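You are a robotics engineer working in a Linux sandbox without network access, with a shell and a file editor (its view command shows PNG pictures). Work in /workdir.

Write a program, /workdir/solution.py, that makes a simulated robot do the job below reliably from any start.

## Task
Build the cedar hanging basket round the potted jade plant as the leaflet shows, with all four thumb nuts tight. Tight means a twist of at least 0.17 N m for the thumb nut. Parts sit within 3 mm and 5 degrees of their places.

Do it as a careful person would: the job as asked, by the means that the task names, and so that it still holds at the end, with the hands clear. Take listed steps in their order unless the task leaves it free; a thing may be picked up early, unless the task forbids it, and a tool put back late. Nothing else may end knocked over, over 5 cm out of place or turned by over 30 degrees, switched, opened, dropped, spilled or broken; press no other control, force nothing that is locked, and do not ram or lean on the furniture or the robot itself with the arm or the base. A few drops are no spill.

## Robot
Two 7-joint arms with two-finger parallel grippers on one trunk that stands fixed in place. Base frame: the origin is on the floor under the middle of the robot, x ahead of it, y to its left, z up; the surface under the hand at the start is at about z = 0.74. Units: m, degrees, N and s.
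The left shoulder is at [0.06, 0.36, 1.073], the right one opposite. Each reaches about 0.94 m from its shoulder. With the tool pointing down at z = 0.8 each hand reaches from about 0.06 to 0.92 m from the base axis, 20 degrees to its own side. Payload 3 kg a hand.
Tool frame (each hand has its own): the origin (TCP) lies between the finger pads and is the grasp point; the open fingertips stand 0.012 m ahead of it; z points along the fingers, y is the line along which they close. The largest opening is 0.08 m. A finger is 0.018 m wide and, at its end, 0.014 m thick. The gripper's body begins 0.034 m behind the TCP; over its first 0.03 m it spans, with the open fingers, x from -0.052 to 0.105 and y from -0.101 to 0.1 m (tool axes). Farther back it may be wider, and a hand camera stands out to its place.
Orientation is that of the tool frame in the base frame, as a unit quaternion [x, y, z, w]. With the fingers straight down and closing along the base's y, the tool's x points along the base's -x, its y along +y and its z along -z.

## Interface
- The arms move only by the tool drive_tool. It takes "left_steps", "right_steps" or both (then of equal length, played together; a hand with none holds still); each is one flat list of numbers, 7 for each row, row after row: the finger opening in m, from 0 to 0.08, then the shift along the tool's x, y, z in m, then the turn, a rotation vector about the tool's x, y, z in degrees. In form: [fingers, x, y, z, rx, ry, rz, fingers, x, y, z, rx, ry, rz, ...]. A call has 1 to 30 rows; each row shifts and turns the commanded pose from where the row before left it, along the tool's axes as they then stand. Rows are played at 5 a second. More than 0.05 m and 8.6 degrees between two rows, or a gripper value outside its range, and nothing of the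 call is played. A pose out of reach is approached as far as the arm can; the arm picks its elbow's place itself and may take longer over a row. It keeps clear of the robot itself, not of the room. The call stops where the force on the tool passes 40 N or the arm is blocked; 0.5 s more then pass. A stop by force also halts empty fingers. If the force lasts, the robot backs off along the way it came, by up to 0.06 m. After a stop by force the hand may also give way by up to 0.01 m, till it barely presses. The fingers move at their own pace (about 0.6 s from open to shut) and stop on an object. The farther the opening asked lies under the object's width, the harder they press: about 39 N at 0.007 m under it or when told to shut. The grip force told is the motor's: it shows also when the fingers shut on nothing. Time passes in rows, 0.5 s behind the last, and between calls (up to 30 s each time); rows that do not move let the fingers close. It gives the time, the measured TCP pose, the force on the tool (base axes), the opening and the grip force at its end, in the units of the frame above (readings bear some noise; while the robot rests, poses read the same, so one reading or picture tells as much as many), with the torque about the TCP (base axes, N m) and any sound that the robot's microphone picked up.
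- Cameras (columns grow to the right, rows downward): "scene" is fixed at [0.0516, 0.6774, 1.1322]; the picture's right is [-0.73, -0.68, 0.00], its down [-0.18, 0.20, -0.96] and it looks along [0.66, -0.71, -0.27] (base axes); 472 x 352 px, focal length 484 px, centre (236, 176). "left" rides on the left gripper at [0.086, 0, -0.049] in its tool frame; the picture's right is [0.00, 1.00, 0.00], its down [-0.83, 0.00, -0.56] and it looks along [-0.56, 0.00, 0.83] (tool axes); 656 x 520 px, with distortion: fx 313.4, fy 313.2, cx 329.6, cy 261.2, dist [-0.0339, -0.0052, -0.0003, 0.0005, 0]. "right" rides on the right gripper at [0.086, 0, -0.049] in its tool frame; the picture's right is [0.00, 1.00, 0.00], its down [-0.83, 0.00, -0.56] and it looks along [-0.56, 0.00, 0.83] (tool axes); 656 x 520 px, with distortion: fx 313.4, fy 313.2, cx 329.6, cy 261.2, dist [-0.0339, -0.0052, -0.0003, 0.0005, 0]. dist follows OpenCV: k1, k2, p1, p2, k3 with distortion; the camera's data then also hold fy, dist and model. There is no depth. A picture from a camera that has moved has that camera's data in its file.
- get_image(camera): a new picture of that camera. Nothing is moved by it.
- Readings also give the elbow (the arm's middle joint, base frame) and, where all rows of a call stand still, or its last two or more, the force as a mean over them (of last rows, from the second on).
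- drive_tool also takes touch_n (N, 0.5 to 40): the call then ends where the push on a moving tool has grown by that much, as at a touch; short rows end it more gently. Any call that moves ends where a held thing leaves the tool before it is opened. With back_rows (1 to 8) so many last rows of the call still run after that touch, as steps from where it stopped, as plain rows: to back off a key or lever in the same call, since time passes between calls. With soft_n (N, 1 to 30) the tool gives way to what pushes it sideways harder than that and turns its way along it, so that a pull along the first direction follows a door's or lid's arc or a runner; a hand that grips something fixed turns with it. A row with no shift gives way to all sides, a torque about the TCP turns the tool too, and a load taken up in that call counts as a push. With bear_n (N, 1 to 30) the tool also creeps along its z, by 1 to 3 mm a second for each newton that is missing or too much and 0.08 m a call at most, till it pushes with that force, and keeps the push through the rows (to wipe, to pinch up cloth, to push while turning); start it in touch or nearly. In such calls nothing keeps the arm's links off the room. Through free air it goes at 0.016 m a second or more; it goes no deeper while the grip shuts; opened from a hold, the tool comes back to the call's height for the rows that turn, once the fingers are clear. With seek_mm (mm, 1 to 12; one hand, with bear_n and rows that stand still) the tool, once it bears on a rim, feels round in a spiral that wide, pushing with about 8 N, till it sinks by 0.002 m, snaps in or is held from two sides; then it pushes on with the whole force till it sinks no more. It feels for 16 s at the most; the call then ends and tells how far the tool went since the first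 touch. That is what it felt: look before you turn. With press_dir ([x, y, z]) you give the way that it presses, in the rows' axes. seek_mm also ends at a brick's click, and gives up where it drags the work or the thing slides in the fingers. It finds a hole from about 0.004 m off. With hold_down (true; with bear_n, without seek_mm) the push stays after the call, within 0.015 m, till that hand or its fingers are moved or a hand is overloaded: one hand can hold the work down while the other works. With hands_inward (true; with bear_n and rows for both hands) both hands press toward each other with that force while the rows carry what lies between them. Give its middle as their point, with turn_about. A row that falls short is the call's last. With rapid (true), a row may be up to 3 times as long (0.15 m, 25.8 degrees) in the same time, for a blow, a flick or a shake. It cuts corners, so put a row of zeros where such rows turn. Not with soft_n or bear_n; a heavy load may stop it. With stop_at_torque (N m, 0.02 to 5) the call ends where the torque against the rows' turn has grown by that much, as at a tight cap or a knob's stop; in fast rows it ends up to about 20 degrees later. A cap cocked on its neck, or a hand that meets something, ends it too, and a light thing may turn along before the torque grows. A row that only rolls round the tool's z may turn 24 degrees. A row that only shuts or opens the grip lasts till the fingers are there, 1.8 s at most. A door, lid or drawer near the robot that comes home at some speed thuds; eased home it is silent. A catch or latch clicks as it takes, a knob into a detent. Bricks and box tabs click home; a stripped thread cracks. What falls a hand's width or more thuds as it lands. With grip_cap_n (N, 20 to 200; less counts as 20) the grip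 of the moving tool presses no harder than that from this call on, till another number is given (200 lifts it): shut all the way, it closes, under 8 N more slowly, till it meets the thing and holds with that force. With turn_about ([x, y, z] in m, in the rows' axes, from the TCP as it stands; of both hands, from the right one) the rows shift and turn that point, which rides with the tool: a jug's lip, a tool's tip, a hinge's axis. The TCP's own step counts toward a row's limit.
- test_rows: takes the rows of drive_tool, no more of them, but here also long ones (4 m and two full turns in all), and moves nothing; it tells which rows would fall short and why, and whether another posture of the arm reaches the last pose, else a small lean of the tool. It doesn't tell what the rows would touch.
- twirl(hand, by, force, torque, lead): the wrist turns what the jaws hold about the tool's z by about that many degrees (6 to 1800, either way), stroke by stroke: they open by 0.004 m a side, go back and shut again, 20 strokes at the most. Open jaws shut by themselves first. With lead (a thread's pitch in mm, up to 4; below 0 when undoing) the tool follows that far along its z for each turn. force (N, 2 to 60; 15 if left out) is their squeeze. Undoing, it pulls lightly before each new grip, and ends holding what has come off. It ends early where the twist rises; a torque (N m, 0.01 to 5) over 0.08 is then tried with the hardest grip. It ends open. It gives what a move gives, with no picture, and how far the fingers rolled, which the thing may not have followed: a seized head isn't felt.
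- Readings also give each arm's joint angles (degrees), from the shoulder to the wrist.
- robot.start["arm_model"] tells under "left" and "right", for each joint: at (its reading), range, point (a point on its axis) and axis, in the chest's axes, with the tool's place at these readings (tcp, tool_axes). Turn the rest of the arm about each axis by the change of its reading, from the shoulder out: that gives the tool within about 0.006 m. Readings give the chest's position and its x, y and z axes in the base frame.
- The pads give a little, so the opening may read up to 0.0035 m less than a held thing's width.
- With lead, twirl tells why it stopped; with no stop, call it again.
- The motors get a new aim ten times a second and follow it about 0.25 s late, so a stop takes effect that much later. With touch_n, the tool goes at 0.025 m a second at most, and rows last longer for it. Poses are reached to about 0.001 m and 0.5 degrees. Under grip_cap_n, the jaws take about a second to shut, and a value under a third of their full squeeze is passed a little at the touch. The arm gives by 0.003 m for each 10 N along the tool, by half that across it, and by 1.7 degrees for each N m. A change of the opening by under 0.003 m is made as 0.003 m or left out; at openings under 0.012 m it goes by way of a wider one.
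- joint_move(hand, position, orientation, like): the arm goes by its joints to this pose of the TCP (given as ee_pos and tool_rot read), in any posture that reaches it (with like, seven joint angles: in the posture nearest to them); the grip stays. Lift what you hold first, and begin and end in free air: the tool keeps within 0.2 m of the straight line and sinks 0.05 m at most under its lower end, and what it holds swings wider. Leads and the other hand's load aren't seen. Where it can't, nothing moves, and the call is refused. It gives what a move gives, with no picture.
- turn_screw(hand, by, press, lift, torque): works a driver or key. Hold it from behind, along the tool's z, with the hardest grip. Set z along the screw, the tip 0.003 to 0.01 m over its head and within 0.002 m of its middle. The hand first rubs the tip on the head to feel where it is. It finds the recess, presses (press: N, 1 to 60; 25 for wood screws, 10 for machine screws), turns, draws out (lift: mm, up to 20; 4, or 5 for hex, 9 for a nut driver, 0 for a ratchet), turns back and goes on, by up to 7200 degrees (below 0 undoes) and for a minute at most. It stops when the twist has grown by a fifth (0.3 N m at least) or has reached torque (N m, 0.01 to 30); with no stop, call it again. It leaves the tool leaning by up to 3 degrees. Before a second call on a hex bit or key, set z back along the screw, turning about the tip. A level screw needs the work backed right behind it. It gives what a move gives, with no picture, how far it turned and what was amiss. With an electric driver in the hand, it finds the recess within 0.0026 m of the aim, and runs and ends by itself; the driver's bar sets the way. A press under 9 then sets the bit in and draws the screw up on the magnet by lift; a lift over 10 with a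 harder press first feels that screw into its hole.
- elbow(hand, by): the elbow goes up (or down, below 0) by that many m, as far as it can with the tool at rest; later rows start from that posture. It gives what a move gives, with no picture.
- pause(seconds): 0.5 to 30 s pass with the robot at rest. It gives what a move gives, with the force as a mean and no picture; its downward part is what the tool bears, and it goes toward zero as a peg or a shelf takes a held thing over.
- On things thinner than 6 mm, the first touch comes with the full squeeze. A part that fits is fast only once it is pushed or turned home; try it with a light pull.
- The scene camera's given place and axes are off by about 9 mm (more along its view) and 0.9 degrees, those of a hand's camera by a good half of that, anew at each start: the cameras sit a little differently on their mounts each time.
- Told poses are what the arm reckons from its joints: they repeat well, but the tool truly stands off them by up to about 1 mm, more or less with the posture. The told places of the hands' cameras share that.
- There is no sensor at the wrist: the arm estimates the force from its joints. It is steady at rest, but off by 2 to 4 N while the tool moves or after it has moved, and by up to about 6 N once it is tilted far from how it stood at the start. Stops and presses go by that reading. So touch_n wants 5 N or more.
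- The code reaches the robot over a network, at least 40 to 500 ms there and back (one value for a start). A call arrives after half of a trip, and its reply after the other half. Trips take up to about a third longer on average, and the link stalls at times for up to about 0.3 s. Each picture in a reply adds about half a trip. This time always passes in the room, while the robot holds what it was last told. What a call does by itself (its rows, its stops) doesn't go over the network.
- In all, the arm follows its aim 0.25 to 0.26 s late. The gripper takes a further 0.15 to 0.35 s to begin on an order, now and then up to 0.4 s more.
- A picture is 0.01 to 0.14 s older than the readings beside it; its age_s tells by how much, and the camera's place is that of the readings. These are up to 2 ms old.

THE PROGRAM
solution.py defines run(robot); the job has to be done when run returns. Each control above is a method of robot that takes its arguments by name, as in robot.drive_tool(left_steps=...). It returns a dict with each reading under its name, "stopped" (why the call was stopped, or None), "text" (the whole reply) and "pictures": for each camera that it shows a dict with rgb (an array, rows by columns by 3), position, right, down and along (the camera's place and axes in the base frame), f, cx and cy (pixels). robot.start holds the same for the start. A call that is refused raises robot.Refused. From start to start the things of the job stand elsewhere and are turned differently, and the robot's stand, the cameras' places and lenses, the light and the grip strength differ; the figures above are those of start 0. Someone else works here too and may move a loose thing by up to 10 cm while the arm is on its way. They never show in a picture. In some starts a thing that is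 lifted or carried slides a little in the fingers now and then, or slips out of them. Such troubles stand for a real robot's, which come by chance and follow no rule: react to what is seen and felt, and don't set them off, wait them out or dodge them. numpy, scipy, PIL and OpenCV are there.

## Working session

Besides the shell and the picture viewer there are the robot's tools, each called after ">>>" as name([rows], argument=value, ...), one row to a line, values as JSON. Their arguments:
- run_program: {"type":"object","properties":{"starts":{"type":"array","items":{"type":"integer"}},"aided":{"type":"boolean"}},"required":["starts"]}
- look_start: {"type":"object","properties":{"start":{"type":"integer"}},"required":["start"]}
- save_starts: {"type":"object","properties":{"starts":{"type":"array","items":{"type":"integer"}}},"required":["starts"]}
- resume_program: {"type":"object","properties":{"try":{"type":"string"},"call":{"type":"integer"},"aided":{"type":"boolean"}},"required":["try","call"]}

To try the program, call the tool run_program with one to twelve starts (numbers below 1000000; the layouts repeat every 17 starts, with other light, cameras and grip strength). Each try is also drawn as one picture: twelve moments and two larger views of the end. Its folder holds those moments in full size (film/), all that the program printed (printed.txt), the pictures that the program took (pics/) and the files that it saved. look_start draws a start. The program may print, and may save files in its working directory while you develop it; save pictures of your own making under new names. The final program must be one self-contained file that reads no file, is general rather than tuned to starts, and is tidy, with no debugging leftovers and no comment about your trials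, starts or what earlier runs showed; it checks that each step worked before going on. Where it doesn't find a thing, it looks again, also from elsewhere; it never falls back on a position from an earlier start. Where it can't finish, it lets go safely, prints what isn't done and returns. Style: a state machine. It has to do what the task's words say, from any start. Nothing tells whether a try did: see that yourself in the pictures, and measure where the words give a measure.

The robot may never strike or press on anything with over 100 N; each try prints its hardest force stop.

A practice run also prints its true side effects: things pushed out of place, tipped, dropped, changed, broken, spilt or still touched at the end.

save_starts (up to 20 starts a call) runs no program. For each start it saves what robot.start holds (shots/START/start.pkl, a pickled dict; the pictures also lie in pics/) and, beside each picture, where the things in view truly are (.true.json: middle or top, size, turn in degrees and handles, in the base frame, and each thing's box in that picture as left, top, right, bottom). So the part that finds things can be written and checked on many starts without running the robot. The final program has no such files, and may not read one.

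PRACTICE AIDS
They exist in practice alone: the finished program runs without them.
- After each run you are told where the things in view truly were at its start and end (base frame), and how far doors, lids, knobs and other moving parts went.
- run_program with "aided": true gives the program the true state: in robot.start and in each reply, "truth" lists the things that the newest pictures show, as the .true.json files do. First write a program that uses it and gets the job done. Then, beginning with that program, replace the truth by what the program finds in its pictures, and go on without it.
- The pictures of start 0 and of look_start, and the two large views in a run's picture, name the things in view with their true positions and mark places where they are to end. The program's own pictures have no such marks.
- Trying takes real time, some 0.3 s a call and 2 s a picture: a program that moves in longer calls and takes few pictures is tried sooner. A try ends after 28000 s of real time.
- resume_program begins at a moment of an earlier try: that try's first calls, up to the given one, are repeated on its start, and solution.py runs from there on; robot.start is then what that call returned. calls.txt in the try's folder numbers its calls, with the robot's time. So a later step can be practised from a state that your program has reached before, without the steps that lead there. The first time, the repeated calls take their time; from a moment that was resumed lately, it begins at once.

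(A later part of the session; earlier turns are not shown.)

```bash
cd /workdir; cat src/10_core.py src/12_shapes.py; ls; ls runs | tail -30
```

```text
"""Builds the cedar hanging basket round the potted jade plant.

The hands' cameras are calibrated on the holes in the parts, and each part is found by fitting its known form to the
pictures. The basket's floor is drawn within reach of both arms. Then come, in the leaflet's order, three layers of
slats, the plant, the hanger and the four thumb nuts. `Job` is the state machine, `World` plans and `Hands` act.
After any trouble the hands are freed, everything is looked for anew, and the work goes on from what is found.

Units are m, degrees, N and s; poses are in the robot's base frame unless it says otherwise.
"""
import math
from collections import namedtuple
from enum import Enum
from functools import lru_cache
from itertools import islice, product

import cv2
import numpy as np
from scipy import ndimage
from scipy.optimize import least_squares
from scipy.sparse.csgraph import dijkstra
from scipy.spatial.transform import Rotation

HANDS = ("left", "right")
UP = np.array([0.0, 0.0, 1.0])
DOWN = np.diag([-1.0, 1.0, -1.0])     # tool axes: fingers down, camera on the robot's side
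OPEN = 0.08


# ---------------------------------------------------------------- poses

def spin(axis, degrees):
    """Rotation matrix about the x, y or z axis."""
    c, s = np.cos(np.radians(degrees)), np.sin(np.radians(degrees))
    i, j = {"x": (1, 2), "y": (2, 0), "z": (0, 1)}[axis]
    R = np.eye(3)
    R[i, i], R[i, j], R[j, i], R[j, j] = c, -s, s, c
    return R


def rotation(vector):
    return cv2.Rodrigues(np.asarray(vector, float).reshape(3, 1))[0]


def rotvec(R):
    return Rotation.from_matrix(R).as_rotvec()


def wrap(degrees, period=360.0):
    return (degrees + period / 2) % period - period / 2


def bearing(v):
    return float(np.degrees(np.arctan2(v[1], v[0])))


def heading(degrees):
    return spin("z", degrees)[:, 0]


def unit(v):
    return v / np.sqrt((v * v).sum(-1, keepdims=True) + 1e-24)


def cross(a, b):
    return np.array([a[1] * b[2] - a[2] * b[1], a[2] * b[0] - a[0] * b[2], a[0] * b[1] - a[1] * b[0]])


def at_height(p, z):
    return np.array([p[0], p[1], z])


def tool_axes(yaw, pitch=0.0):
    """Fingers down, the camera on the side opposite to `yaw`; a positive pitch raises the camera."""
    return spin("z", yaw) @ spin("y", pitch) @ DOWN


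class Pose:
    """A rigid frame: origin p and axes R."""

    def __init__(self, p, R=None):
        self.p = np.array(p, float)
        self.R = np.eye(3) if R is None else np.array(R, float)

    def __matmul__(self, other):
        return Pose(self.p + self.R @ other.p, self.R @ other.R)

    def __call__(self, points):
        return np.asarray(points) @ self.R.T + self.p

    def inverse(self):
        return Pose(-self.R.T @ self.p, self.R.T)

    def shifted(self, shift):
        return Pose(self.p + shift, self.R)

    def raised(self, dz):
        return self.shifted(dz * UP)

    def nudged(self, twist):
        """Shifted and turned about its own origin, both along the outer axes."""
        return Pose(self.p + twist[:3], rotation(twist[3:]) @ self.R)

    def twist_to(self, other):
        return np.r_[other.p - self.p, rotvec(other.R @ self.R.T)]

    def gap(self, other):
        twist = self.twist_to(other)
        return np.linalg.norm(twist[:3]), np.degrees(np.linalg.norm(twist[3:]))

    @property
    def yaw(self):
        return bearing(self.R[:, 0])

    @property
    def tilt(self):
        return float(np.degrees(np.arccos(np.clip(self.R[2, 2], -1, 1))))


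def rolled(degrees):
    return Pose(np.zeros(3), spin("x", degrees))


def flat_pose(x, y, z, yaw):
    return Pose([x, y, z], spin("z", yaw))


# ---------------------------------------------------------------- the things of the job

SLAT_SIDE = 0.02
ROD_OFFSET = 0.08                     # the rods stand at plus or minus this, both ways, from the floor's middle
ROD_TOP = 0.107
BOARD_TOP = 0.012
RAIL_TOP = 0.032
STACK_TOP = RAIL_TOP + 3 * SLAT_SIDE
EYE_THICKNESS = 0.003
NUT_HEIGHT = 0.016
CORNERS = ROD_OFFSET * np.array([[1.0, 1, 0], [-1, 1, 0], [-1, -1, 0], [1, -1, 0]])

# For each material: the map in which it stands out, and by how much at least (grey levels; below 0 if darker).
CONTRASTS = {"wood": ("warm", 14), "brass": ("gold", 9.5), "pot": ("lush", 6), "steel": ("blue", 22),
             "iron": ("red", -10), "hole": ("red", -22), "soil": ("lush", -6)}


def box_surface(low, high, spacing=0.005):
    lines = [np.linspace(a, b, max(2, int(np.ceil((b - a) / spacing)) + 1)) for a, b in zip(low, high)]
    points = np.stack(np.meshgrid(*lines, indexing="ij"), -1).reshape(-1, 3)
    return points[((points == np.array(low)) | (points == np.array(high))).any(1)]


def circle(axis, count):
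    """Unit vectors all round an axis."""
    first = unit(np.cross(axis, np.eye(3)[np.argmin(np.abs(axis))]))
    angles = np.linspace(0, 2 * np.pi, count, endpoint=False)[:, None]
    return np.cos(angles) * first + np.sin(angles) * np.cross(axis, first)


def middles(length, spacing):
    count = max(2, int(round(length / spacing)))
    return (np.arange(count)[:, None] + 0.5) / count


class Block:
    """A box along the axes of its thing."""

    def __init__(self, material, middle, size):
        self.material, self.middle, self.half = material, np.array(middle, float), np.array(size, float) / 2
        points, along, faces = [], [], []
        for i, a, b in np.ndindex(3, 2, 2):
            normals = np.eye(3)[[(i + 1) % 3, (i + 2) % 3]] * [[2 * a - 1], [2 * b - 1]]
            steps = (2 * middles(2 * self.half[i], 0.007) - 1) * np.eye(3)[i]
            points.append(self.middle + (normals.sum(0) + steps) * self.half)
            along += [np.eye(3)[i]] * len(steps)
            faces += [normals] * len(steps)
        self.points, self.along, self.faces = np.vstack(points), np.array(along), np.array(faces)

    def surface(self):
        return box_surface(self.middle - self.half, self.middle + self.half, 0.007)

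    def outline(self, eye):
        """Points on the outline as seen from `eye`, the way it runs there, and the way outward."""
        facing = np.einsum("nfi,ni->nf", self.faces, eye - self.points) > 0
        edge = facing[:, 0] != facing[:, 1]
        return self.points[edge], self.along[edge], self.faces[edge].sum(1)

    def depth(self, eye, rays):
        ends = (self.middle - eye + self.half * [[[-1]], [[1]]]) / rays
        enter, leave = ends.min(0).max(1), ends.max(0).min(1)
        return np.where((enter < leave) & (enter > 0), enter, np.inf)


class Bar:
    """A cylinder or cone from a to b. Seen at a slope under `gloss`, its ends mirror the room and don't count as part of it."""

    def __init__(self, material, a, b, radius, end_radius=None, gloss=0.0):
        self.material, self.a, self.b, self.radius, self.gloss = material, np.array(a, float), np.array(b, float), radius, gloss
        self.length = np.linalg.norm(self.b - self.a)
        self.axis = (self.b - self.a) / self.length
        self.flare = 0.0 if end_radius is None else (end_radius - radius) / self.length
        self.round = circle(self.axis, int(np.clip(radius / 0.0005, 8, 48)))

    def skin(self, along, outward):
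        return self.a + along * self.axis + (self.radius + self.flare * along) * outward

    def surface(self):
        along = np.linspace(0, self.length, int(self.length / 0.007) + 2)
        lids = [self.a + end * self.axis + share * (self.radius + self.flare * end) * self.round[::3]
                for end in (0, self.length) for share in np.arange(0, self.radius - 0.004, 0.008) / self.radius]
        return np.vstack([self.skin(s, self.round) for s in along] + lids)

    def outline(self, eye):
        height = (eye - self.a) @ self.axis
        across = eye - self.a - height * self.axis
        limit = self.radius + self.flare * height
        parts = [(np.empty((0, 3)),) * 3]
        if abs(limit) < np.linalg.norm(across):
            cosine = limit / np.linalg.norm(across)
            along = middles(self.length, min(0.007, self.length / 5)) * self.length
            for sine in np.sqrt(1 - cosine ** 2) * np.array([-1, 1]):
                outward = cosine * unit(across) + sine * np.cross(self.axis, unit(across)) + 0 * along
                parts.append((self.skin(along, outward), self.axis + self.flare * outward, outward))
        if self.radius > 0.0025:
            for end, way in ((0.0, -1), (self.length, 1)):
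                faces_eye = way * (height - end) > self.gloss * np.linalg.norm(across)
                outward = self.round[(self.round @ across > limit) != faces_eye]
                parts.append((self.skin(end, outward), np.cross(self.axis, outward), outward + way * self.axis))
        return [np.vstack(column) for column in zip(*parts)]

    def depth(self, eye, rays):
        offset = eye - self.a
        start, rate = offset @ self.axis, rays @ self.axis + 1e-12
        near, far = np.sort((np.array([[0], [self.length]]) - start) / rate, 0)
        radius = self.radius + self.flare * start
        a = 1 - rate ** 2 * (1 + self.flare ** 2)
        b = rays @ offset - rate * (start + self.flare * radius)
        c = offset @ offset - start ** 2 - radius ** 2
        best = np.full(len(rays), np.inf)
        entry = (-b - np.sqrt(np.maximum(b * b - a * c, 0))) / np.where(np.abs(a) < 1e-9, 1e-9, a) + 1e-5
        for t in (np.clip(entry, near, far), near):
            best = np.where((a * t * t + 2 * b * t + c < 0) & (t > 0), t, best)
        return best


class Hole:
    """The mouth of a bore in a flat face."""
    material = "hole"

    def __init__(self, middle, normal, radius):
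        self.middle, self.normal, self.radius = np.array(middle, float), np.array(normal, float), radius
        self.round = circle(self.normal, 16)

    def shown(self, eye):
        return np.full(len(self.round), unit(eye - self.middle) @ self.normal > 0.2)

    def outline(self, eye):
        outward = self.round[self.shown(eye)]
        return self.middle + self.radius * outward, np.cross(self.normal, outward), outward


class Brim(Hole):
    """The inner edge of the pot's rim; its near part stands out against the soil."""
    material = "soil"

    def __init__(self, middle, radius):
        super().__init__(middle, UP, radius)
        self.round = circle(UP, 72)

    def shown(self, eye):
        return self.round @ unit(at_height(eye, 0)) > 0.85


def hoop(material, middle, axis, radius, thickness, count):
    points = np.array(middle) + radius * circle(np.array(axis, float), count)
    return [Bar(material, a, b, thickness / 2) for a, b in zip(points, np.roll(points, 1, 0))]


class Shape:
    """The form of a kind of thing, in its own frame. Its clarity is the share of its outline that shows at best."""

    def __init__(self, name, solids, holes=(), clarity=1.0):
        self.name, self.solids, self.clarity = name, solids, clarity
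        self.marks = [part for part in solids if part.material in CONTRASTS] + list(holes)
        self.cloud = np.vstack([part.surface() for part in solids])
        self.low, self.high = self.cloud.min(0), self.cloud.max(0)
        self.middle = (self.low + self.high) / 2
        self.radius = np.linalg.norm(self.cloud - self.middle, axis=1).max()
        self.tall = self.high[2] - self.low[2] > 0.05
        self.lift = 0.045 if self.tall else 0.02      # carried this high, the fingers pass over it if it falls


def floor_shape():
    solids = [Block(material, (0, y, (low + high) / 2), (0.199, 0.024, high - low)) for y in np.linspace(-0.08, 0.08, 6)
              for material, low, high in (("shade", 0, BOARD_TOP - 0.0005), ("wood", BOARD_TOP - 0.0005, BOARD_TOP))]
    solids += [Block("wood", (x, 0, RAIL_TOP - SLAT_SIDE / 2), (SLAT_SIDE, 0.2, SLAT_SIDE)) for x in (-0.08, 0.08)]
    solids += hoop("ring", (0, 0, BOARD_TOP + 0.004), UP, 0.045, 0.008, 10)
    for corner in CORNERS:
        solids += [Bar("shank", corner + RAIL_TOP * UP, corner + 0.093 * UP, 0.003),
                   Bar("steel", corner + 0.093 * UP, corner + 0.102 * UP, 0.0031),
                   Bar("steel", corner + 0.102 * UP, corner + ROD_TOP * UP, 0.0031, 0.0022)]
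    return Shape("floor", solids)


def hanger_shape():
    solids = [Bar("wood", 0.172 * UP, 0.208 * UP, 0.013)] + hoop("loop", 0.2245 * UP, (0, 1, 0), 0.0165, 0.004, 10)
    for corner in CORNERS:
        bends = [r * unit(corner) + z * UP for r, z in ((0.102, 0.003), (0.075, 0.003), (0.066, 0.05), (0.007, 0.172))]
        solids += [Bar("iron", corner, corner + EYE_THICKNESS * UP, 0.0105), Bar("tab", bends[0], bends[1], 0.003)]
        solids += [Bar("iron", a, b, 0.0018) for a, b in zip(bends[1:], bends[2:])]
    return Shape("hanger", solids, clarity=0.72)


FLOOR = floor_shape()
HANGER = hanger_shape()
SLAT = Shape("slat", [Block("wood", (0, 0, 0), (0.2, SLAT_SIDE, SLAT_SIDE))],
             [Hole((x, 0, z * SLAT_SIDE / 2), z * UP, 0.00375) for x in (-ROD_OFFSET, ROD_OFFSET) for z in (-1, 1)])
NUT = Shape("nut", [Bar("brass", -0.008 * UP, -0.003 * UP, 0.0079), Bar("brass", -0.003 * UP, 0.0063 * UP, 0.0126),
                    Bar("brass", 0.0063 * UP, 0.008 * UP, 0.0126, 0.0116, 0.27), Bar("mirror", 0.008 * UP, 0.00802 * UP, 0.0116)],
            [Hole(z * NUT_HEIGHT / 2 * UP, z * UP, 0.0032) for z in (-1, 1)])
PLANT = Shape("plant", [Bar("pot wall", 0 * UP, 0.0857 * UP, 0.0355, 0.046), Bar("pot", 0.0857 * UP, 0.0915 * UP, 0.0497),
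                        Bar("trunk", 0.092 * UP, 0.14 * UP, 0.008)]
              + [Block("leaves", (0, y, 0.125), (0.036, 0.032, 0.062)) for y in (-0.028, 0.028)], [Brim(0.0915 * UP, 0.0466)])
RAILS = [flat_pose(side * ROD_OFFSET, 0, RAIL_TOP - SLAT_SIDE / 2, 90) for side in (-1, 1)]
KIT = {FLOOR: 1, SLAT: 6, PLANT: 1, HANGER: 1, NUT: 4}
NUT_TILTS = (67, 90)                  # a nut on its side lies at one of these
POT_TILT = 80.6
POT_WALL = Bar("pot", 0 * UP, 0.0857 * UP, 0.0355, 0.046)


def lying(shape, axes, place, level):
    """The pose of a shape that has these axes and touches the table."""
    return Pose(at_height(place, level - (shape.cloud @ axes[2]).min()), axes)


def ways_to_lie(shape, pose, level):
    """The poses in which a part may have come to lie near a pose."""
    turn = spin("z", pose.yaw)
    ways = [(np.eye(3), 0.0)]
    if shape is SLAT:
        ways = product((np.eye(3), spin("x", 90)), np.arange(-0.096, 0.1, 0.012))
    if shape is NUT:
        ways += [(spin("y", 180), 0.0)]
        ways += [(spin("z", yaw) @ spin("y", tilt), 0.0) for tilt in NUT_TILTS for yaw in range(0, 360, 30)]
    return [lying(shape, turn @ axes, pose.p + along * turn[:, 0], level) for axes, along in ways]


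class Thing:
    """A part of the kit. It rides on its base: the floor once it is built in, an arm while it is held."""

    def __init__(self, shape, pose, base=None):
        self.shape, self.base = shape, base
        self.pose = pose

    @property
    def pose(self):
        return self.base.pose @ self.place if self.base else self.place

    @pose.setter
    def pose(self, pose):
        self.place = self.base.pose.inverse() @ pose if self.base else pose

    def rest_on(self, base):
        pose, self.base = self.pose, base
        self.pose = pose

    def slats(self, scene):
        """The slats that ride on it."""
        return [other for other in scene if other.base is self and other.shape is SLAT]

    @property
    def marks(self):
        """The parts of its shape that show a true outline. The light shines through the holes of a slat on end."""
        if self.shape is SLAT and abs(self.pose.R[2, 0]) > 0.9:
            return SLAT.solids
        return self.shape.marks + [POT_WALL] * (self.shape is PLANT and not self.upright)

    @property
    def loose(self):
        return self.base is None and self.shape is not FLOOR

    @property
    def upright(self):
        return self.pose.tilt < 30

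    @property
    def middle(self):
        return self.pose(self.shape.middle)

    @property
    def cloud(self):
        return self.pose(self.shape.cloud)
__pycache__
ba0.py
ba1.py
ba2.py
ba3.py
cal0.npy
cals.pkl
cals2.pkl
col.py
dev.py
devcam.py
devw.py
fk.py
lg.sh
lib0.py
m1.py
m2.py
m3.py
mk.sh
mont.py
montage.py
ov.py
pics
res.sh
runs
shots
solution.py
src
start0
t_brass.py
t_cal.py
t_d5.py
t_d6.py
t_d7.py
t_dbg.py
t_dbg2.py
t_dims.py
t_dims2.py
t_dims3.py
t_drift.py
t_fall.py
t_find.py
t_fl.py
t_flip.py
t_fore.py
t_fore2.py
t_fore3.py
t_fore4.py
t_fore5.py
t_fore6.py
t_hand.py
t_held.py
t_ik.py
t_ik2.py
t_ik3.py
t_kin.py
t_leaf.py
t_low.py
t_near.py
t_nut.py
t_perch.py
t_pl.py
t_plan.py
t_pot.py
t_prof.py
t_rake.py
t_rec.py
t_rod.py
t_routes.py
t_share.py
t_site.py
t_site2.py
t_site3.py
t_site4.py
t_site5.py
t_site6.py
t_stat.py
t_swing.py
t_wall.py
v
032_start1017
032_start1019
032_start36
033_start1017
034_start1017
035_start1017
036_start1017
037_start2043
037_start2044
037_start2045
037_start2046
037_start2047
037_start2048
037_start2049
037_start2050
038_start2045
039_start2045
040_start3000
040_start3001
040_start3002
040_start3003
040_start3004
040_start3005
040_start3006
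040_start3007
041_start2045
042_start2045
043_start2045
044_start3005
045_start3005
```

```bash
cd /workdir; cat lg.sh; ./lg.sh 045_start3005 -f | head -120
```

```text
#!/bin/bash
# lg.sh RUN [from-time to-time] [-v]: condensed log
d=$(ls -d runs/$1 runs/$1* 2>/dev/null | head -1); a=${2:-0}; b=${3:-99999}
if [ "$4" == "-v" ]; then awk -v a=$a -v b=$b '$1>=a && $1<=b' $d/log.txt | cut -c1-210; 
elif [ "$4" == "-f" ]; then awk -v a=$a -v b=$b '$1>=a && $1<=b' $d/log.txt | awk '!($2=="." && $0 !~ /STOP/) && $2!="look"' | sed 's/  */ /g' | cut -c1-210;
else awk -v a=$a -v b=$b '$1>=a && $1<=b' $d/log.txt | grep -E "TROUBLE|PERFORM|BUILD_IN|START_NUT|TIGHTEN|STOP|END|STATE (survey|recover|check)|-> line" | sed 's/  */ /g' | cut -c1-230; fi
 0.0 STATE survey call 868
 1924.1 PERFORM right CARRY hanger [ 0.5591 -0.2394 0.8261] yaw -91 -> [ 0.54 -0.39 0.7394] yaw 89 open 0.060
 1954.9 TROUBLE the hanger has slid in the hand | upright:2523 perform:2191 take:2154 watch:2109
 1954.9 STATE recover call 939
 1974.6 STATE survey call 951
 2070.0 PERFORM right CARRY hanger [ 0.5684 -0.331 0.8266] yaw -91 -> [ 0.57 -0.39 0.7394] yaw 89 open 0.060
 2107.5 . 1012 r [ 0.5701 -0.3912 0.9384] yaw 88.0 tilt 71.4 F [-0.5 0.3 4.1] Tz 0.13 w 0.0252 g28 q [ 14 22 4 122 -65 87 -34] el -0.01 STOP stopped in row 6 (right hand): the force on the tool changed by as much as was asked; the
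 2111.7 BUILD_IN right BUILD hanger [ 0.5703 -0.3912 0.7394] yaw 89 -> [ 0.5298 -0.0813 0.8315] yaw 90 open 0.030
 2144.4 -> line_up [ 0.19 -0.07 0. ]
 2164.8 END cpu 28
```

```bash
cd /workdir; grep -E "fit|look|PERFORM|TROUBLE|BUILD_IN" runs/045_start3005/log.txt | sed 's/  */ /g' | awk '$1>1920' | cut -c1-150 | grep -v "look" | head -70; cat src/18_find.py
```

```text
 1924.1 PERFORM right CARRY hanger [ 0.5591 -0.2394 0.8261] yaw -91 -> [ 0.54 -0.39 0.7394] yaw 89 open 0.060
 1941.2 fit hanger [19] 0.57/255 by [0.9 3.2 0. ] [-0. 0. -0.3] ERR [-1. 1.1 -0.9] yaw 0.4 tilt 107.7/108
 1941.2 fit hanger [19] 0.57/266 by [ 1.9 10.1 -3.3] [ 1. -0.4 -0.5] ERR [ 0.1 12. -6.2] yaw -1.1 tilt 108.7/108
 1941.2 fit hanger [19] 0.51/263 by [ 2. 6.6 -2.3] [ 0. -0. -0.4] ERR [ 0.1 7.8 -3.2] yaw -0.1 tilt 107.7/108
 1941.2 fit hanger [19] 0.52/263 by [ 0.1 0.6 -0.3] [ 0. 0. -0.] ERR [ 0.2 8.4 -3.5] yaw -0.1 tilt 107.7/108
 1946.4 fit hanger [20] 0.55/76 by [-0.9 -5.1 2.3] [-0. 0. 0.] ERR [-0.7 3.3 -1.2] yaw -0.1 tilt 107.7/108
 1946.4 fit hanger [19, 20] 0.51/338 by [0.1 1.4 0.1] [ 0. -0. 0.] ERR [-0.5 4.7 -1.1] yaw -0.0 tilt 107.7/108
 1948.8 fit hanger [21] 0.51/88 by [-0.4 -2. -0.4] [ 0. 0. -0.1] ERR [-1. 2.7 -1.5] yaw -0.1 tilt 107.7/108
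 1948.8 fit hanger [19, 20, 21] 0.54/419 by [-0.8 -2.9 0. ] [ 0. -0. 0.4] ERR [-1. -0.2 -1.5] yaw 0.3 tilt 107.7/108
 1954.9 fit hanger held 0.35/28 by [-3.8 1.7 -4.2] [-1.8 -0.5 1. ] ERR [-1.3 0.6 -2.8] yaw 0.2 tilt 106.2/108
 1954.9 fit hanger held 0.33/47 by [ 1.2 -1.2 -2.6] [-0.1 3.4 0.4] ERR [ 0. -1.2 -12.2] yaw 12.0 tilt 107.6/108
 1954.9 fit hanger held 0.27/52 by [-3.1 -1.8 7.9] [2.5 0.2 1.1] ERR [ -0.9 -0. -15.2] yaw 2.7 tilt 110.4/108
 1954.9 TROUBLE the hanger has slid in the hand | upright:2523 perform:2191 take:2154 watch:2109
 1956.9 fit hanger held 0.28/39 by [-2.6 -2.8 -0.1] [ 1.3 -1. 0.5] ERR [-0.7 -1.9 -5.1] yaw -1.4 tilt 109.3/108
 1956.9 fit hanger held 0.35/47 by [ 1.5 -0.8 -3. ] [-0.1 3.4 0.3] ERR [ 0.2 -0.8 -12.6] yaw 11.7 tilt 107.6/108
 1956.9 fit hanger held 0.39/53 by [-3.9 -1.1 5.4] [ 2.1 -0.2 1.3] ERR [ -1. 0.4 -17. ] yaw 1.8 tilt 110.1/108
 1965.8 fit hanger held 0.45/28 by [-1.5 0. 0.8] [-0.1 -0.3 0.4] ERR [-0.5 0.7 -0.4] yaw 0.1 tilt 107.5/107
 1965.8 fit hanger held 0.34/45 by [-0.7 -2.2 6.4] [2.2 0.5 0.4] ERR [-0.3 0. -7.4] yaw 2.5 tilt 109.8/107
 1965.8 fit hanger held 0.33/51 by [-2.1 -0.2 1.1] [0.3 0. 0.7] ERR [ -0.7 0.7 -16.9] yaw 1.4 tilt 107.9/107
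 1974.6 fit hanger [25] 0.74/213 by [ 0.4 -2.7 0. ] [ 0. -0. 0.3] ERR [-1. -2.5 -0.4] yaw 0.5 tilt 107.7/108
 1974.6 fit hanger [25] 0.23/214 by [-0.8 -3.2 0. ] [ 0. 0. -0.8] ERR [ 1.5 112.6 70.9] yaw -0.5 tilt 0.0/108
 1974.6 fit hanger [25] 0.83/217 by [ 0.1 3.2 -0.6] [0.8 0. 0.1] ERR [-0.8 1.2 -2.7] yaw 0.7 tilt 108.6/108
 2070.0 PERFORM right CARRY hanger [ 0.5684 -0.331 0.8266] yaw -91 -> [ 0.57 -0.39 0.7394] yaw 89 open 0.060
 2081.1 fit hanger [44] 0.72/258 by [ 0.1 -2.3 0. ] [-0. 0. -0.1] ERR [-1.1 -2.9 -0.4] yaw 0.5 tilt 107.7/108
 2081.1 fit hanger [44] 0.17/245 by [0.7 5.8 0. ] [ 0. 0. -1.9] ERR [ 3.1 120.8 70.9] yaw -1.3 tilt 0.0/108
 2081.1 fit hanger [44] 0.80/261 by [ 0.2 3.2 -0.5] [ 0.8 -0. 0. ] ERR [-0.9 0.8 -2.5] yaw 0.5 tilt 108.6/108
 2081.1 fit hanger [44] 0.72/262 by [ 0. 2. -1.4] [ 0. -0. 0.] ERR [-1.1 -0.9 -1.7] yaw 0.6 tilt 107.7/108
 2081.1 fit hanger [44] 0.72/262 by [ 0.1 0.2 -0. ] [-0. 0. -0.] ERR [-1. -0.7 -1.7] yaw 0.6 tilt 107.7/108
 2086.4 fit hanger [45] 0.51/73 by [ -2.8 -13.8 -0.1] [0. 0. 1.] ERR [ -1.8 -14.6 -1.9] yaw 1.6 tilt 107.7/108
 2086.4 fit hanger [44, 45] 0.55/348 by [ 1.6 10.8 0.1] [-0. 0. -0.7] ERR [-1.5 -3.7 -1.8] yaw 0.9 tilt 107.7/108
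 2088.8 fit hanger [46] 0.47/79 by [ -0.9 -13.7 -0.1] [-0. -0. 0.6] ERR [ -1.3 -17.5 -1.9] yaw 1.5 tilt 107.7/108
 2088.8 fit hanger [44, 45, 46] 0.28/410 by [-0.4 0.2 -0. ] [ 0. -0. 0.] ERR [ -1.7 -17.3 -1.9] yaw 1.5 tilt 107.7/108
 2095.2 fit hanger held 0.42/33 by [-1.3 1.1 -9.4] [-2. -0.3 0.3] ERR [ -2.1 -18.7 -5.3] yaw -0.2 tilt 105.6/108
 2095.2 fit hanger held 0.46/33 by [-1.5 1.3 -1.5] [-2. -0.5 0.3] ERR [ -2.2 -18.6 -5.4] yaw -1.1 tilt 105.6/108
 2095.2 fit hanger held 0.29/52 by [-6.4 0.8 -0.6] [-0.8 -1.3 1.7] ERR [ -3.8 -18.3 -14.9] yaw -2.1 tilt 106.8/108
 2102.8 fit hanger held 0.00/64 by [ 1.6 -44.9 -5.2] [-14.7 -0.5 -0.1] ERR [ -1.4 -15.8 9.7] yaw 0.4 tilt 15.0/3
 2102.8 fit hanger held 0.35/47 by [ 7.1 -17.4 -4.4] [-5.6 -2.2 -1.2] ERR [ 0.7 -7.3 6. ] yaw -0.8 tilt 6.1/3
 2102.8 fit hanger held 0.56/32 by [ 1.7 -10.9 -2.5] [-3. -0.5 0. ] ERR [-1.3 -6.3 0.4] yaw 0.6 tilt 3.3/3
 2111.7 fit hanger [49] 0.60/132 by [-0.7 -0.7 0. ] [ 0. 0. -0.1] ERR [-0.7 -1.2 -1.1] yaw -0.5 tilt 0.0/0
 2111.7 fit hanger [49] 0.60/132 by [-0.7 -0.7 0. ] [ 0. 0. -0.1] ERR [-0.7 -1.2 -1.1] yaw -0.5 tilt 0.0/0
 2111.7 fit hanger [49] 0.61/134 by [-2.6 -1.1 -4.8] [-0.2 0.7 1. ] ERR [-1.8 -1.8 -5.9] yaw 0.6 tilt 0.8/0
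 2111.7 BUILD_IN right BUILD hanger [ 0.5703 -0.3912 0.7394] yaw 89 -> [ 0.5298 -0.0813 0.8315] yaw 90 open 0.030
 2116.2 fit hanger [50] 0.86/336 by [-0.4 -0.2 0. ] [0. 0. 0.2] ERR [-1.1 -1.4 -1.1] yaw -0.2 tilt 0.0/0
 2116.2 fit hanger [50] 0.86/336 by [-0.4 -0.2 0. ] [0. 0. 0.2] ERR [-1.1 -1.4 -1.1] yaw -0.2 tilt 0.0/0
 2116.2 fit hanger [50] 0.88/337 by [ 0. 0.3 -0.6] [0. 0. 0.] ERR [-1.1 -1.1 -1.7] yaw -0.2 tilt 0.0/0
 2116.2 fit hanger [50] 0.88/336 by [ 0. 0.1 -0.2] [0. 0. 0.] ERR [-1.1 -1. -1.9] yaw -0.2 tilt 0.0/0
 2121.4 fit hanger [51] 0.89/329 by [ 0. -0.1 0.3] [0. 0. 0.] ERR [-1.1 -1.1 -1.7] yaw -0.1 tilt 0.0/0
 2121.4 fit hanger [50, 51] 0.88/665 by [-0. -0. 0.] [ 0. 0. -0.] ERR [-1.1 -1.2 -1.7] yaw -0.2 tilt 0.0/0
 2127.3 fit hanger held 0.91/327 by [ 0.3 -0.3 -0.3] [-0.2 -0. -0.4] ERR [-0.4 0.2 -1.9] yaw 0.3 tilt 0.4/0
 2127.3 fit hanger held 0.92/326 by [ 0.3 -0.1 7.3] [-0.3 -0. -0.4] ERR [-0.3 0.6 -2.4] yaw 0.3 tilt 0.5/0
 2127.3 fit hanger held 0.93/326 by [ 0.3 0.1 14.8] [-0.4 -0. -0.4] ERR [-0.3 1. -2.8] yaw 0.2 tilt 0.6/0
 2138.4 fit hanger held 0.82/330 by [ 1.4 1.4 -1. ] [ 0.2 -0.3 0.2] ERR [-0.1 0.9 -2.2] yaw -0.1 tilt 0.5/1
 2138.4 fit hanger held 0.83/330 by [1.4 1.6 6.6] [ 0.1 -0.3 0.3] ERR [-0. 1.3 -2.5] yaw -0.0 tilt 0.5/1
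 2138.4 fit hanger held 0.86/329 by [ 1.4 1.7 14.2] [ 0. -0.3 0.3] ERR [-0. 1.6 -2.9] yaw -0.0 tilt 0.5/1
 2138.4 fit floor [53] 0.67/288 by [-0.1 -0.6 0.3] [ 0. 0. -0.] ERR [-0.3 -0.9 0.2] yaw -0.4 tilt 0.0/0
 2138.4 fit floor [53] 0.74/151 by [-0.5 -0.1 -0.2] [0. 0. 0.2] ERR [-0.8 -1.1 -0. ] yaw -0.2 tilt 0.0/0
 2141.4 fit hanger held 0.83/330 by [ 0. -1. 0.7] [-0.2 -0. -0.2] ERR [ 0.1 0.1 -2. ] yaw 0.3 tilt 0.3/0
 2141.4 fit hanger held 0.84/330 by [ 0.1 -0.8 8.3] [-0.3 -0. -0.2] ERR [ 0.1 0.6 -2.5] yaw 0.4 tilt 0.3/0
 2141.4 fit hanger held 0.82/330 by [ 0.1 -0.5 15.7] [-0.4 -0. -0.3] ERR [ 0.2 1. -3. ] yaw 0.3 tilt 0.3/0
 2141.4 fit floor [54] 0.74/241 by [0.9 0.2 0.2] [ 0. 0. -0.4] ERR [ 0.1 -0.8 0.2] yaw -0.6 tilt 0.0/0
 2141.4 fit floor [53, 54] 0.73/261 by [-0.8 -0.3 -0.1] [0. 0. 0.4] ERR [-0.7 -1.2 0.1] yaw -0.2 tilt 0.0/0
 2144.4 fit hanger held 0.83/330 by [ 0.1 0. -0. ] [-0. -0. 0.1] ERR [-0.7 0. -1.5] yaw -0.0 tilt 0.3/0
 2144.4 fit hanger held 0.82/330 by [0.1 0.1 7.6] [-0.1 -0. 0.1] ERR [-0.7 0.4 -1.8] yaw -0.1 tilt 0.3/0
 2144.4 fit hanger held 0.80/330 by [ 0.1 0.5 15. ] [-0.2 -0. 0. ] ERR [-0.7 0.9 -2.4] yaw -0.1 tilt 0.4/0
 2144.4 fit floor [55] 0.70/240 by [0.6 0.2 0.4] [ 0. 0. -0.3] ERR [-0.1 -1. 0.5] yaw -0.5 tilt 0.0/0
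 2144.4 fit floor [53, 55] 0.70/259 by [-0.7 -0.3 -0.2] [0. 0. 0.3] ERR [-0.8 -1.3 0.4] yaw -0.2 tilt 0.0/0
 2148.4 fit hanger held 0.77/327 by [-0.3 -2.1 1.2] [-0.5 0.1 -0.2] ERR [-0.5 -0.9 -0.8] yaw -0.3 tilt 0.6/1
 2148.4 fit hanger held 0.74/330 by [-0. 2.3 5.7] [ 0.3 0. -0.5] ERR [-0.3 1.9 -4.2] yaw -0.5 tilt 0.3/1
 2148.4 fit hanger held 0.77/309 by [0.4 6.2 9.6] [ 0.5 -0.1 -0.5] ERR [-0.1 5.3 -8.4] yaw -0.5 tilt 0.5/1
 2156.8 fit floor [57] 0.83/356 by [0.7 0.5 0.6] [ 0. 0. -0.2] ERR [-0.1 -0.8 1. ] yaw -0.3 tilt 0.0/0


# ---------------------------------------------------------------- finding things in a set of views

CELL = 0.0025
NEAREST = 0.35                        # nothing is put down nearer to the robot than this
LEAFLET_LEAN = 0.45                   # the leaflet leans back by at least this much for each metre of height
GRID = np.stack(np.meshgrid(np.arange(0.24, 1.06, CELL), np.arange(-0.72, 0.56, CELL), indexing="ij"), -1)


def stencil(shape, axes, heights=(-1, 1), growth=0.0):
    """A grid mask of what a turned shape fills between two heights, round its origin."""
    half = int((np.abs(shape.cloud[:, :2]).max() * 1.5 + growth) / CELL) + 2
    mask = np.zeros((2 * half + 1,) * 2, np.uint8)
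    for part in shape.solids:
        points = part.surface() @ axes.T
        points = points[(points[:, 2] >= heights[0]) & (points[:, 2] <= heights[1])]
        if len(points):
            cv2.fillConvexPoly(mask, cv2.convexHull(np.rint(points[:, 1::-1] / CELL + half).astype(np.int32)), 1)
    return grown(mask, growth)


def grown(mask, by):
    size = 2 * int(round(abs(by) / CELL)) + 1
    operation = cv2.dilate if by > 0 else cv2.erode
    return operation(mask.astype(np.uint8), cv2.getStructuringElement(cv2.MORPH_ELLIPSE, (size, size))) > 0


def footprint(things, growth):
    mask = np.zeros(GRID.shape[:2], np.uint8)
    for thing in things:
        cells = np.rint((thing.cloud[:, :2] - GRID[0, 0]) / CELL).astype(np.int32)
        cv2.fillConvexPoly(mask, cv2.convexHull(cells[:, ::-1].copy()), 1)
    return grown(mask, growth)


def is_new(part, scene):
    """Whether a part is not just one of its kind, or a rail, over again."""
    own = footprint([part], 0)
    scene = scene + [Thing(SLAT, thing.pose @ rail) for thing in scene if thing.shape is FLOOR for rail in RAILS]
    like = [other for other in scene if other.shape is part.shape and abs(other.pose.p[2] - part.pose.p[2]) < 0.015]
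    return all((own & footprint([other], 0)).sum() < 0.4 * own.sum() for other in like)


def is_free(shape, pose, scene):
    """Whether a pose keeps a part off the place that the basket takes up."""
    floors = [thing.pose for thing in scene if thing.shape is FLOOR]
    return all(np.abs((floor.inverse() @ pose)(shape.cloud)[:, :2]).max(1).min() > 0.085 for floor in floors)


def lacking(shape, things):
    return KIT[shape] - sum(thing.shape is shape for thing in things)


def leaf_yaw(offsets, weights):
    """The plant's yaw, from how green it is at some offsets from its trunk: the leaves spread along its y axis."""
    return np.degrees(np.angle((weights * (offsets[..., 0] + 1j * offsets[..., 1]) ** 2).sum())) / 2 - 90


def rings(count, *levels):
    """Points round the z axis, at each given radius and height."""
    return np.vstack([radius * circle(UP, count) + z * UP for radius, z in levels])


Trial = namedtuple("Trial", "share pose")
LOOP = np.array([part.a for part in HANGER.solids if part.material == "loop"])
LEGS = np.array([part.skin(along, 0) for part in HANGER.solids if part.material == "iron" and part.radius < 0.003
                 for along in np.arange(0.01, part.length, 0.022)])
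# What tells a tall part at any tilt: maps, the points at which they stand out, and weights. The first is a solid lump.
SIGNS = {PLANT: [("green", rings(8, (0.033, 0.002), (0.038, 0.04), (0.046, 0.086)), 1.0),
                 ("green", rings(8, (0.025, -0.01), (0.046, 0.0), (0.051, 0.04), (0.06, 0.086)), -0.7),
                 ("green", np.array(list(product([0], (-0.028, 0.028), (0.11, 0.125, 0.14)))), 0.3)],
         HANGER: [("wood", rings(4, (0.01, 0.175), (0.01, 0.205)), 0.5), ("haze", LEGS, 2.0), ("haze", LOOP, 0.4)]}


class Finder:
    """Lays the views over each other on level planes, and finds the things where they agree."""

    def __init__(self, views, level):
        self.views, self.level = views, level

    def counts(self, height, *names):
        """For each cell of a plane, how many views show each of these materials there."""
        points = np.dstack([GRID[::2, ::2], np.full(GRID[::2, ::2].shape[:2], self.level + height)])
        fine = np.indices(GRID.shape[:2], np.float32)[::-1] / 2
        sums = np.zeros((len(names),) + GRID.shape[:2], np.float32)
        for view in self.views:
            near = np.linalg.norm(points - view.camera.p, axis=2, keepdims=True) < 0.62
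            coarse = np.dstack([view.project(points), near]).astype(np.float32)
            pixels = cv2.remap(coarse, *fine, cv2.INTER_LINEAR, borderMode=cv2.BORDER_REPLICATE)
            shown = view.sample("open", pixels) * pixels[..., 2]
            sums += [shown * view.sample(name, pixels) for name in names]
        return sums

    def shares(self, name, points):
        """For each of the points (rows by columns by 3), in what share of the views a map stands out there."""
        hits, seen = 0, 0
        for view in self.views:
            pixels = view.project(points)
            shown = view.sample("open", pixels)
            hits, seen = hits + shown * view.sample(name, pixels), seen + shown
        return hits / (seen + 1.5)

    def evidence(self, height, name):
        """Near one where views see the material and none sees the table."""
        hits, misses = self.counts(height, name, "table")
        return hits / (hits + 3 * misses + 0.7)

    def candidates(self, layers, shape, yaws, least, apart, count):
        """Level poses at which the shape's slices, each given as (map, heights), fit best."""
        best, best_yaw = np.full(GRID.shape[:2], -1.0, np.float32), np.zeros(GRID.shape[:2])
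        for yaw in yaws:
            score = 0
            for values, heights in layers:
                inside = stencil(shape, spin("z", yaw), heights)
                border = grown(inside, 0.0075) & ~grown(inside, 0.0025)
                kernel = inside / inside.sum() - 0.6 * border / border.sum()
                score = score + cv2.filter2D(values, -1, kernel.astype(np.float32)) / len(layers)
            best_yaw[score > best] = yaw
            best = np.maximum(best, score)
        poses = []
        while len(poses) < count and best.max() > least:
            cell = np.unravel_index(best.argmax(), best.shape)
            poses.append(flat_pose(*GRID[cell], self.level - shape.low[2], best_yaw[cell]))
            best[np.linalg.norm(GRID - GRID[cell], axis=2) < apart] = -1
        return poses

    def tried(self, thing, pose, scene, give=ON_TABLE):
        """How well a thing fits from this pose on, and the pose that it comes to."""
        before, thing.pose = thing.pose, pose
        share, count = fit(thing, best_views(thing, self.views), scene, give, (0.008, 0.004, 0.002), riders=thing.slats(scene))
        fitted, thing.pose = thing.pose, before
        return Trial(share if count > 12 else 0.0, fitted)

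    def place(self, thing, poses, scene, least):
        """Gives a thing the best pose that fits from these on. False if none does."""
        best = max([self.tried(thing, pose, scene) for pose in poses] + [Trial(0.0, None)], key=lambda trial: trial.share)
        if best.share > least:
            thing.pose = best.pose
        return best.share > least

    def recognise(self, part, scene, least=0.5):
        """Fits a loose part where it is thought to be; if it fits poorly there, in the other ways that it might lie."""
        best = self.tried(part, part.pose, scene, ON_TABLE if abs(part.cloud[:, 2].min() - self.level) < 0.003 else ANYHOW)
        if best.share < 0.88:
            ways = ways_to_lie(part.shape, part.pose, self.level)
            others = [self.tried(part, pose, scene) for pose in ways if is_free(part.shape, pose, scene)]
            best = max([best] + others, key=lambda trial: trial.share + 0.08 * (trial is best) + 0.04 * (trial.pose.tilt < 1))
        if best.share < 0.75 and part.shape is not NUT:
            leaning = self.tried(part, best.pose, scene, ANYHOW)
            best = leaning if leaning.share > best.share + 0.15 else best
        if best.share > least:
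            part.pose = best.pose
        return best.share > least

    def floor(self, floor, scene):
        """Finds the floor, with the slats that are on it, anywhere on the table."""
        slats = [Block("wood", slat.place.p, np.abs(slat.place.R) @ (SLAT.high - SLAT.low)) for slat in floor.slats(scene)]
        top = max([RAIL_TOP] + [slat.middle[2] + SLAT_SIDE / 2 for slat in slats])
        layers = [(self.evidence(top - 0.002, "wood"), (top - 0.012, top + 0.001)),
                  (self.evidence(top - 0.024, "wood"), (top - 0.032, top - 0.012))]
        poses = self.candidates(layers, Shape("stack", FLOOR.solids + slats), np.arange(0, 180, 4.0), 0.1, 0.04, 3)
        yaw = floor.pose.yaw
        poses = [flat_pose(*pose.p, yaw + wrap(pose.yaw + turn - yaw, 180)) for pose in poses for turn in (0, 90)]
        return self.place(floor, poses, scene, 0.5)

    def plants(self, scene):
        layers = [(self.evidence(z, "green"), (z - 0.012, z + 0.012)) for z in (0.025, 0.055)]
        plant = Thing(PLANT, Pose(UP))
        if self.place(plant, self.candidates(layers, PLANT, [0.0], 0.15, 0.04, 4), scene, 0.45):
            yield plant

    def turn_by_leaves(self, plant):
        """The pot is round, so only the leaves tell the plant's yaw."""
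        offsets = np.arange(0.008, 0.05, 0.003)[:, None, None] * circle(UP, 90)
        weights = sum(self.shares("green", plant.pose(offsets + z * UP)) ** 4 for z in (0.115, 0.13, 0.145))
        plant.pose = plant.pose @ flat_pose(0, 0, 0, wrap(leaf_yaw(offsets, weights), 180))

    def hangers(self, scene):
        layers = []
        for z in (0.002, 0.025, 0.05):
            hits, seen = self.counts(z, "wire", "open")
            layers.append((hits / (seen + 1.5), (z - 0.006, z + 0.006)))
        hanger = Thing(HANGER, Pose(UP))
        if self.place(hanger, self.candidates(layers, HANGER, np.arange(0, 90, 2.0), 0.01, 0.02, 5), scene, 0.45):
            yield hanger

    def turn_by_loop(self, hanger):
        """The legs look alike from all four sides, so only the loop tells the hanger's yaw."""
        turned = [hanger.pose @ flat_pose(0, 0, 0, yaw) for yaw in (0, 90)]
        hanger.pose = max(turned, key=lambda pose: sum(view.at("wire", pose(LOOP)).sum() for view in self.views))

    def several(self, shape, evidence, yaws, scene):
        for pose in self.candidates([(evidence, (-1, 1))], shape, yaws, 0.2, 0.012, 6 * KIT[shape]):
            part = Thing(shape, pose)
            if is_new(part, scene) and self.recognise(part, scene, 0.6) and is_new(part, scene):
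                yield part

    def slats(self, scene):
        wood = self.evidence(SLAT_SIDE - 0.001, "wood") * ~footprint([t for t in scene if t.shape is FLOOR], 0.004)
        yield from self.several(SLAT, wood, np.arange(0, 180, 2.0), scene)

    def nuts(self, scene):
        yield from self.several(NUT, self.evidence(0.012, "brass"), [0.0], scene)

    def ridges(self, centre, scene, count=8):
        """Poses near a point at which the top of a slat, level or sloping, would best explain wood above all that is known."""
        step, reach, half = 2 * CELL, 40, 20
        corner = np.rint((centre[:2] - GRID[0, 0]) / step).astype(int) - reach - half
        origin = np.r_[GRID[0, 0] + corner * step, self.level + 0.02 - half * step]
        volume = np.zeros((2 * (reach + half),) * 2 + (2 * half + 24,), np.float32)
        for k in range(half, volume.shape[2] - 8):
            warm, seen = self.counts(origin[2] + k * step - self.level, "warm", "open")
            plane = np.pad(cv2.blur(warm / (seen + 0.5), (3, 3))[::2, ::2], len(volume))
            volume[..., k] = plane[corner[0] + len(volume):, corner[1] + len(volume):][:len(volume), :len(volume)]
        known = np.zeros(volume.shape, bool)
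        cells = np.rint((np.vstack([thing.cloud for thing in scene]) - origin) / step).astype(int)
        known[tuple(cells[np.all((cells >= 0) & (cells < volume.shape), 1)].T)] = True
        layers = [np.where(ndimage.binary_dilation(known), 0, volume), -0.4 * volume]
        found = []
        for yaw, slope in product(range(0, 180, 4), range(-48, 49, 6)):
            axes = spin("z", yaw) @ spin("y", slope)
            cells = [(layers[side != 0], half + np.rint(axes @ (along, side, 0) / step).astype(int))
                     for along in np.linspace(-0.092, 0.092, 11) for side in (-0.017, 0, 0.017)]
            score = sum(layer[i:i + 2 * reach, j:j + 2 * reach, k:k + 24] for layer, (i, j, k) in cells)
            top = origin + step * (half + np.array(np.unravel_index(score.argmax(), score.shape)))
            found.append(Trial(score.max(), Pose(top - SLAT_SIDE / 2 * axes[:, 2], axes)))
        poses = []
        for _, pose in sorted(found, key=lambda trial: -trial.share):
            apart = all(pose.gap(other)[0] > 0.015 or abs(pose.R[:, 0] @ other.R[:, 0]) < 0.975 for other in poses)
            if apart and len(poses) < count:
                poses.append(pose)
        return poses

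    def lumps(self, name, radius, scene, count=4):
        """Points apart from the known things, the likeliest first, at which the views agree on a lump of a material."""
        found, points = [], []
        for z in np.arange(radius + 0.005, 0.34, 0.01):
            hits, seen = self.counts(z, name, "open")
            known = footprint([thing for thing in scene if thing.cloud[:, 2].max() > self.level + z - 0.02], 0.01)
            share = cv2.blur(hits / (seen + 1.5), (2 * int(radius / CELL) + 1,) * 2) * ~known
            found.append((share.max(), np.r_[GRID[np.unravel_index(share.argmax(), share.shape)], self.level + z]))
        for _, point in sorted(found, key=lambda entry: -entry[0]):
            if len(points) < count and all(np.linalg.norm(point - other) > 0.03 for other in points):
                points.append(point)
        return points

    def tumbled(self, shape, scene):
        """Poses at any tilt that suit a tall part's signs: round each lump, the best of many are varied again and again."""
        material, lump, _ = SIGNS[shape][0]
        middle, chance = lump.mean(0), np.random.default_rng(0)
        for point in self.lumps(material, 0.7 * lump[:, 0].max(), scene if material == "wood" else []):
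            places, turns = np.tile(point, (4000, 1)), Rotation.from_quat(chance.normal(size=(4000, 4)))
            for size in np.geomspace(1, 0.15, 10):
                axes = turns.as_matrix().transpose(0, 2, 1)
                score = sum(weight * self.shares(name, places[:, None] + (points - middle) @ axes).mean(1)
                            for name, points, weight in SIGNS[shape])
                best = np.tile(np.argsort(-score)[:40], 10)
                steps = size * chance.normal(size=(len(best), 6)) * (np.arange(len(best)) >= 40)[:, None]
                places, turns = places[best] + 0.006 * steps[:, :3], Rotation.from_rotvec(0.12 * steps[:, 3:]) * turns[best]
            yield Pose(places[0], turns[0].as_matrix()) @ Pose(-middle)

    def perches(self, lost, scene):
        """Poses in which a part that is not on the table may have come to rest."""
        if lost.shape is SLAT:
            return [pose @ rolled(roll) for pose in self.ridges(lost.pose.p, scene) for roll in range(-30, 121, 30)]
        if lost.shape is NUT:
            return [pose.raised(z) for z in (BOARD_TOP, SLAT_SIDE, RAIL_TOP, STACK_TOP - SLAT_SIDE, STACK_TOP, STACK_TOP + 0.009)
                    for pose in self.candidates([(self.evidence(z + 0.012, "brass"), (-1, 1))], NUT, [0.0], 0.3, 0.012, 5)]
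        seat = scene[0].pose @ SEATS[lost.shape][0]
        return [*self.tumbled(lost.shape, scene), seat.raised(0.003)]

    def perched(self, lost, scene):
        """A lost part that lies or leans on something, if the views show one."""
        trials = [Trial(0.0, pose) for pose in self.perches(lost, scene)]
        for keep in (6, 3, 1):
            trials = [self.tried(Thing(lost.shape, pose), pose, scene, ANYHOW) for _, pose in trials]
            trials = [trial for trial in trials if is_new(Thing(lost.shape, trial.pose), scene)]
            trials = sorted(trials, key=lambda trial: -trial.share)[:keep]
        return [Thing(lost.shape, pose) for share, pose in trials
                if share > (0.48 if lost.shape.tall else 0.55) and pose(lost.shape.cloud)[:, 2].min() > self.level - 0.004]

    def kit(self, known):
        """All parts that the views show. Those known from before are first looked for where they were."""
        floor = next((thing for thing in known if thing.shape is FLOOR), Thing(FLOOR, Pose(UP)))
        if not (known and self.place(floor, [floor.pose], known, 0.5) or self.floor(floor, known)):
            return []
        things = [floor] + [thing for thing in known if thing.base is floor]
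        for part in known:
            if part.loose and self.recognise(part, known) and is_new(part, things):
                things.append(part)
        for shape, search in ((PLANT, self.plants), (HANGER, self.hangers), (SLAT, self.slats), (NUT, self.nuts)):
            for part in islice(search(things), lacking(shape, things)):
                things.append(part)
        for part in known:
            if part not in things and lacking(part.shape, things):
                things += self.perched(part, things)
        for part in things:
            if part.shape.tall and part.loose:
                (self.turn_by_leaves if part.shape is PLANT else self.turn_by_loop)(part)
        return things

    def surroundings(self, things):
        """The cells of the table that are free for the job, and points on the walls of all that is not part of it."""
        table, white, seen = self.counts(0.0, "table", "white", "open")
        own = footprint(things, 0.008)
        leaflet = grown(grown(grown((white > 0.45 * seen + 0.2) & ~own, -0.0075), 0.0575), -0.05)
        other = grown(grown((table < 0.25 * seen + 0.3) & ~own & ~grown(leaflet, 0.03), -0.015), 0.015)
        for z in (0.1, 0.15, 0.2, 0.25):
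            green, seen = self.counts(z, "green", "open")
            leaves = (green > 0.75 * seen) & (seen > 2.5) & ~footprint([t for t in things if t.shape is PLANT], 0.05)
            other |= grown(grown(leaves, -0.005), 0.005)
        points = []
        for mask, lean in ((leaflet, LEAFLET_LEAN), (other, 0.0)):
            wall = GRID[::3, ::3][(mask & ~grown(mask, -0.0075) & (GRID[..., 0] > NEAREST))[::3, ::3]]
            points += [np.c_[wall + (lean * z, 0), np.full(len(wall), self.level + z)] for z in np.arange(0.005, 0.28, 0.01)]
        return ~leaflet & ~other & (GRID[..., 0] > NEAREST), np.vstack(points)
```

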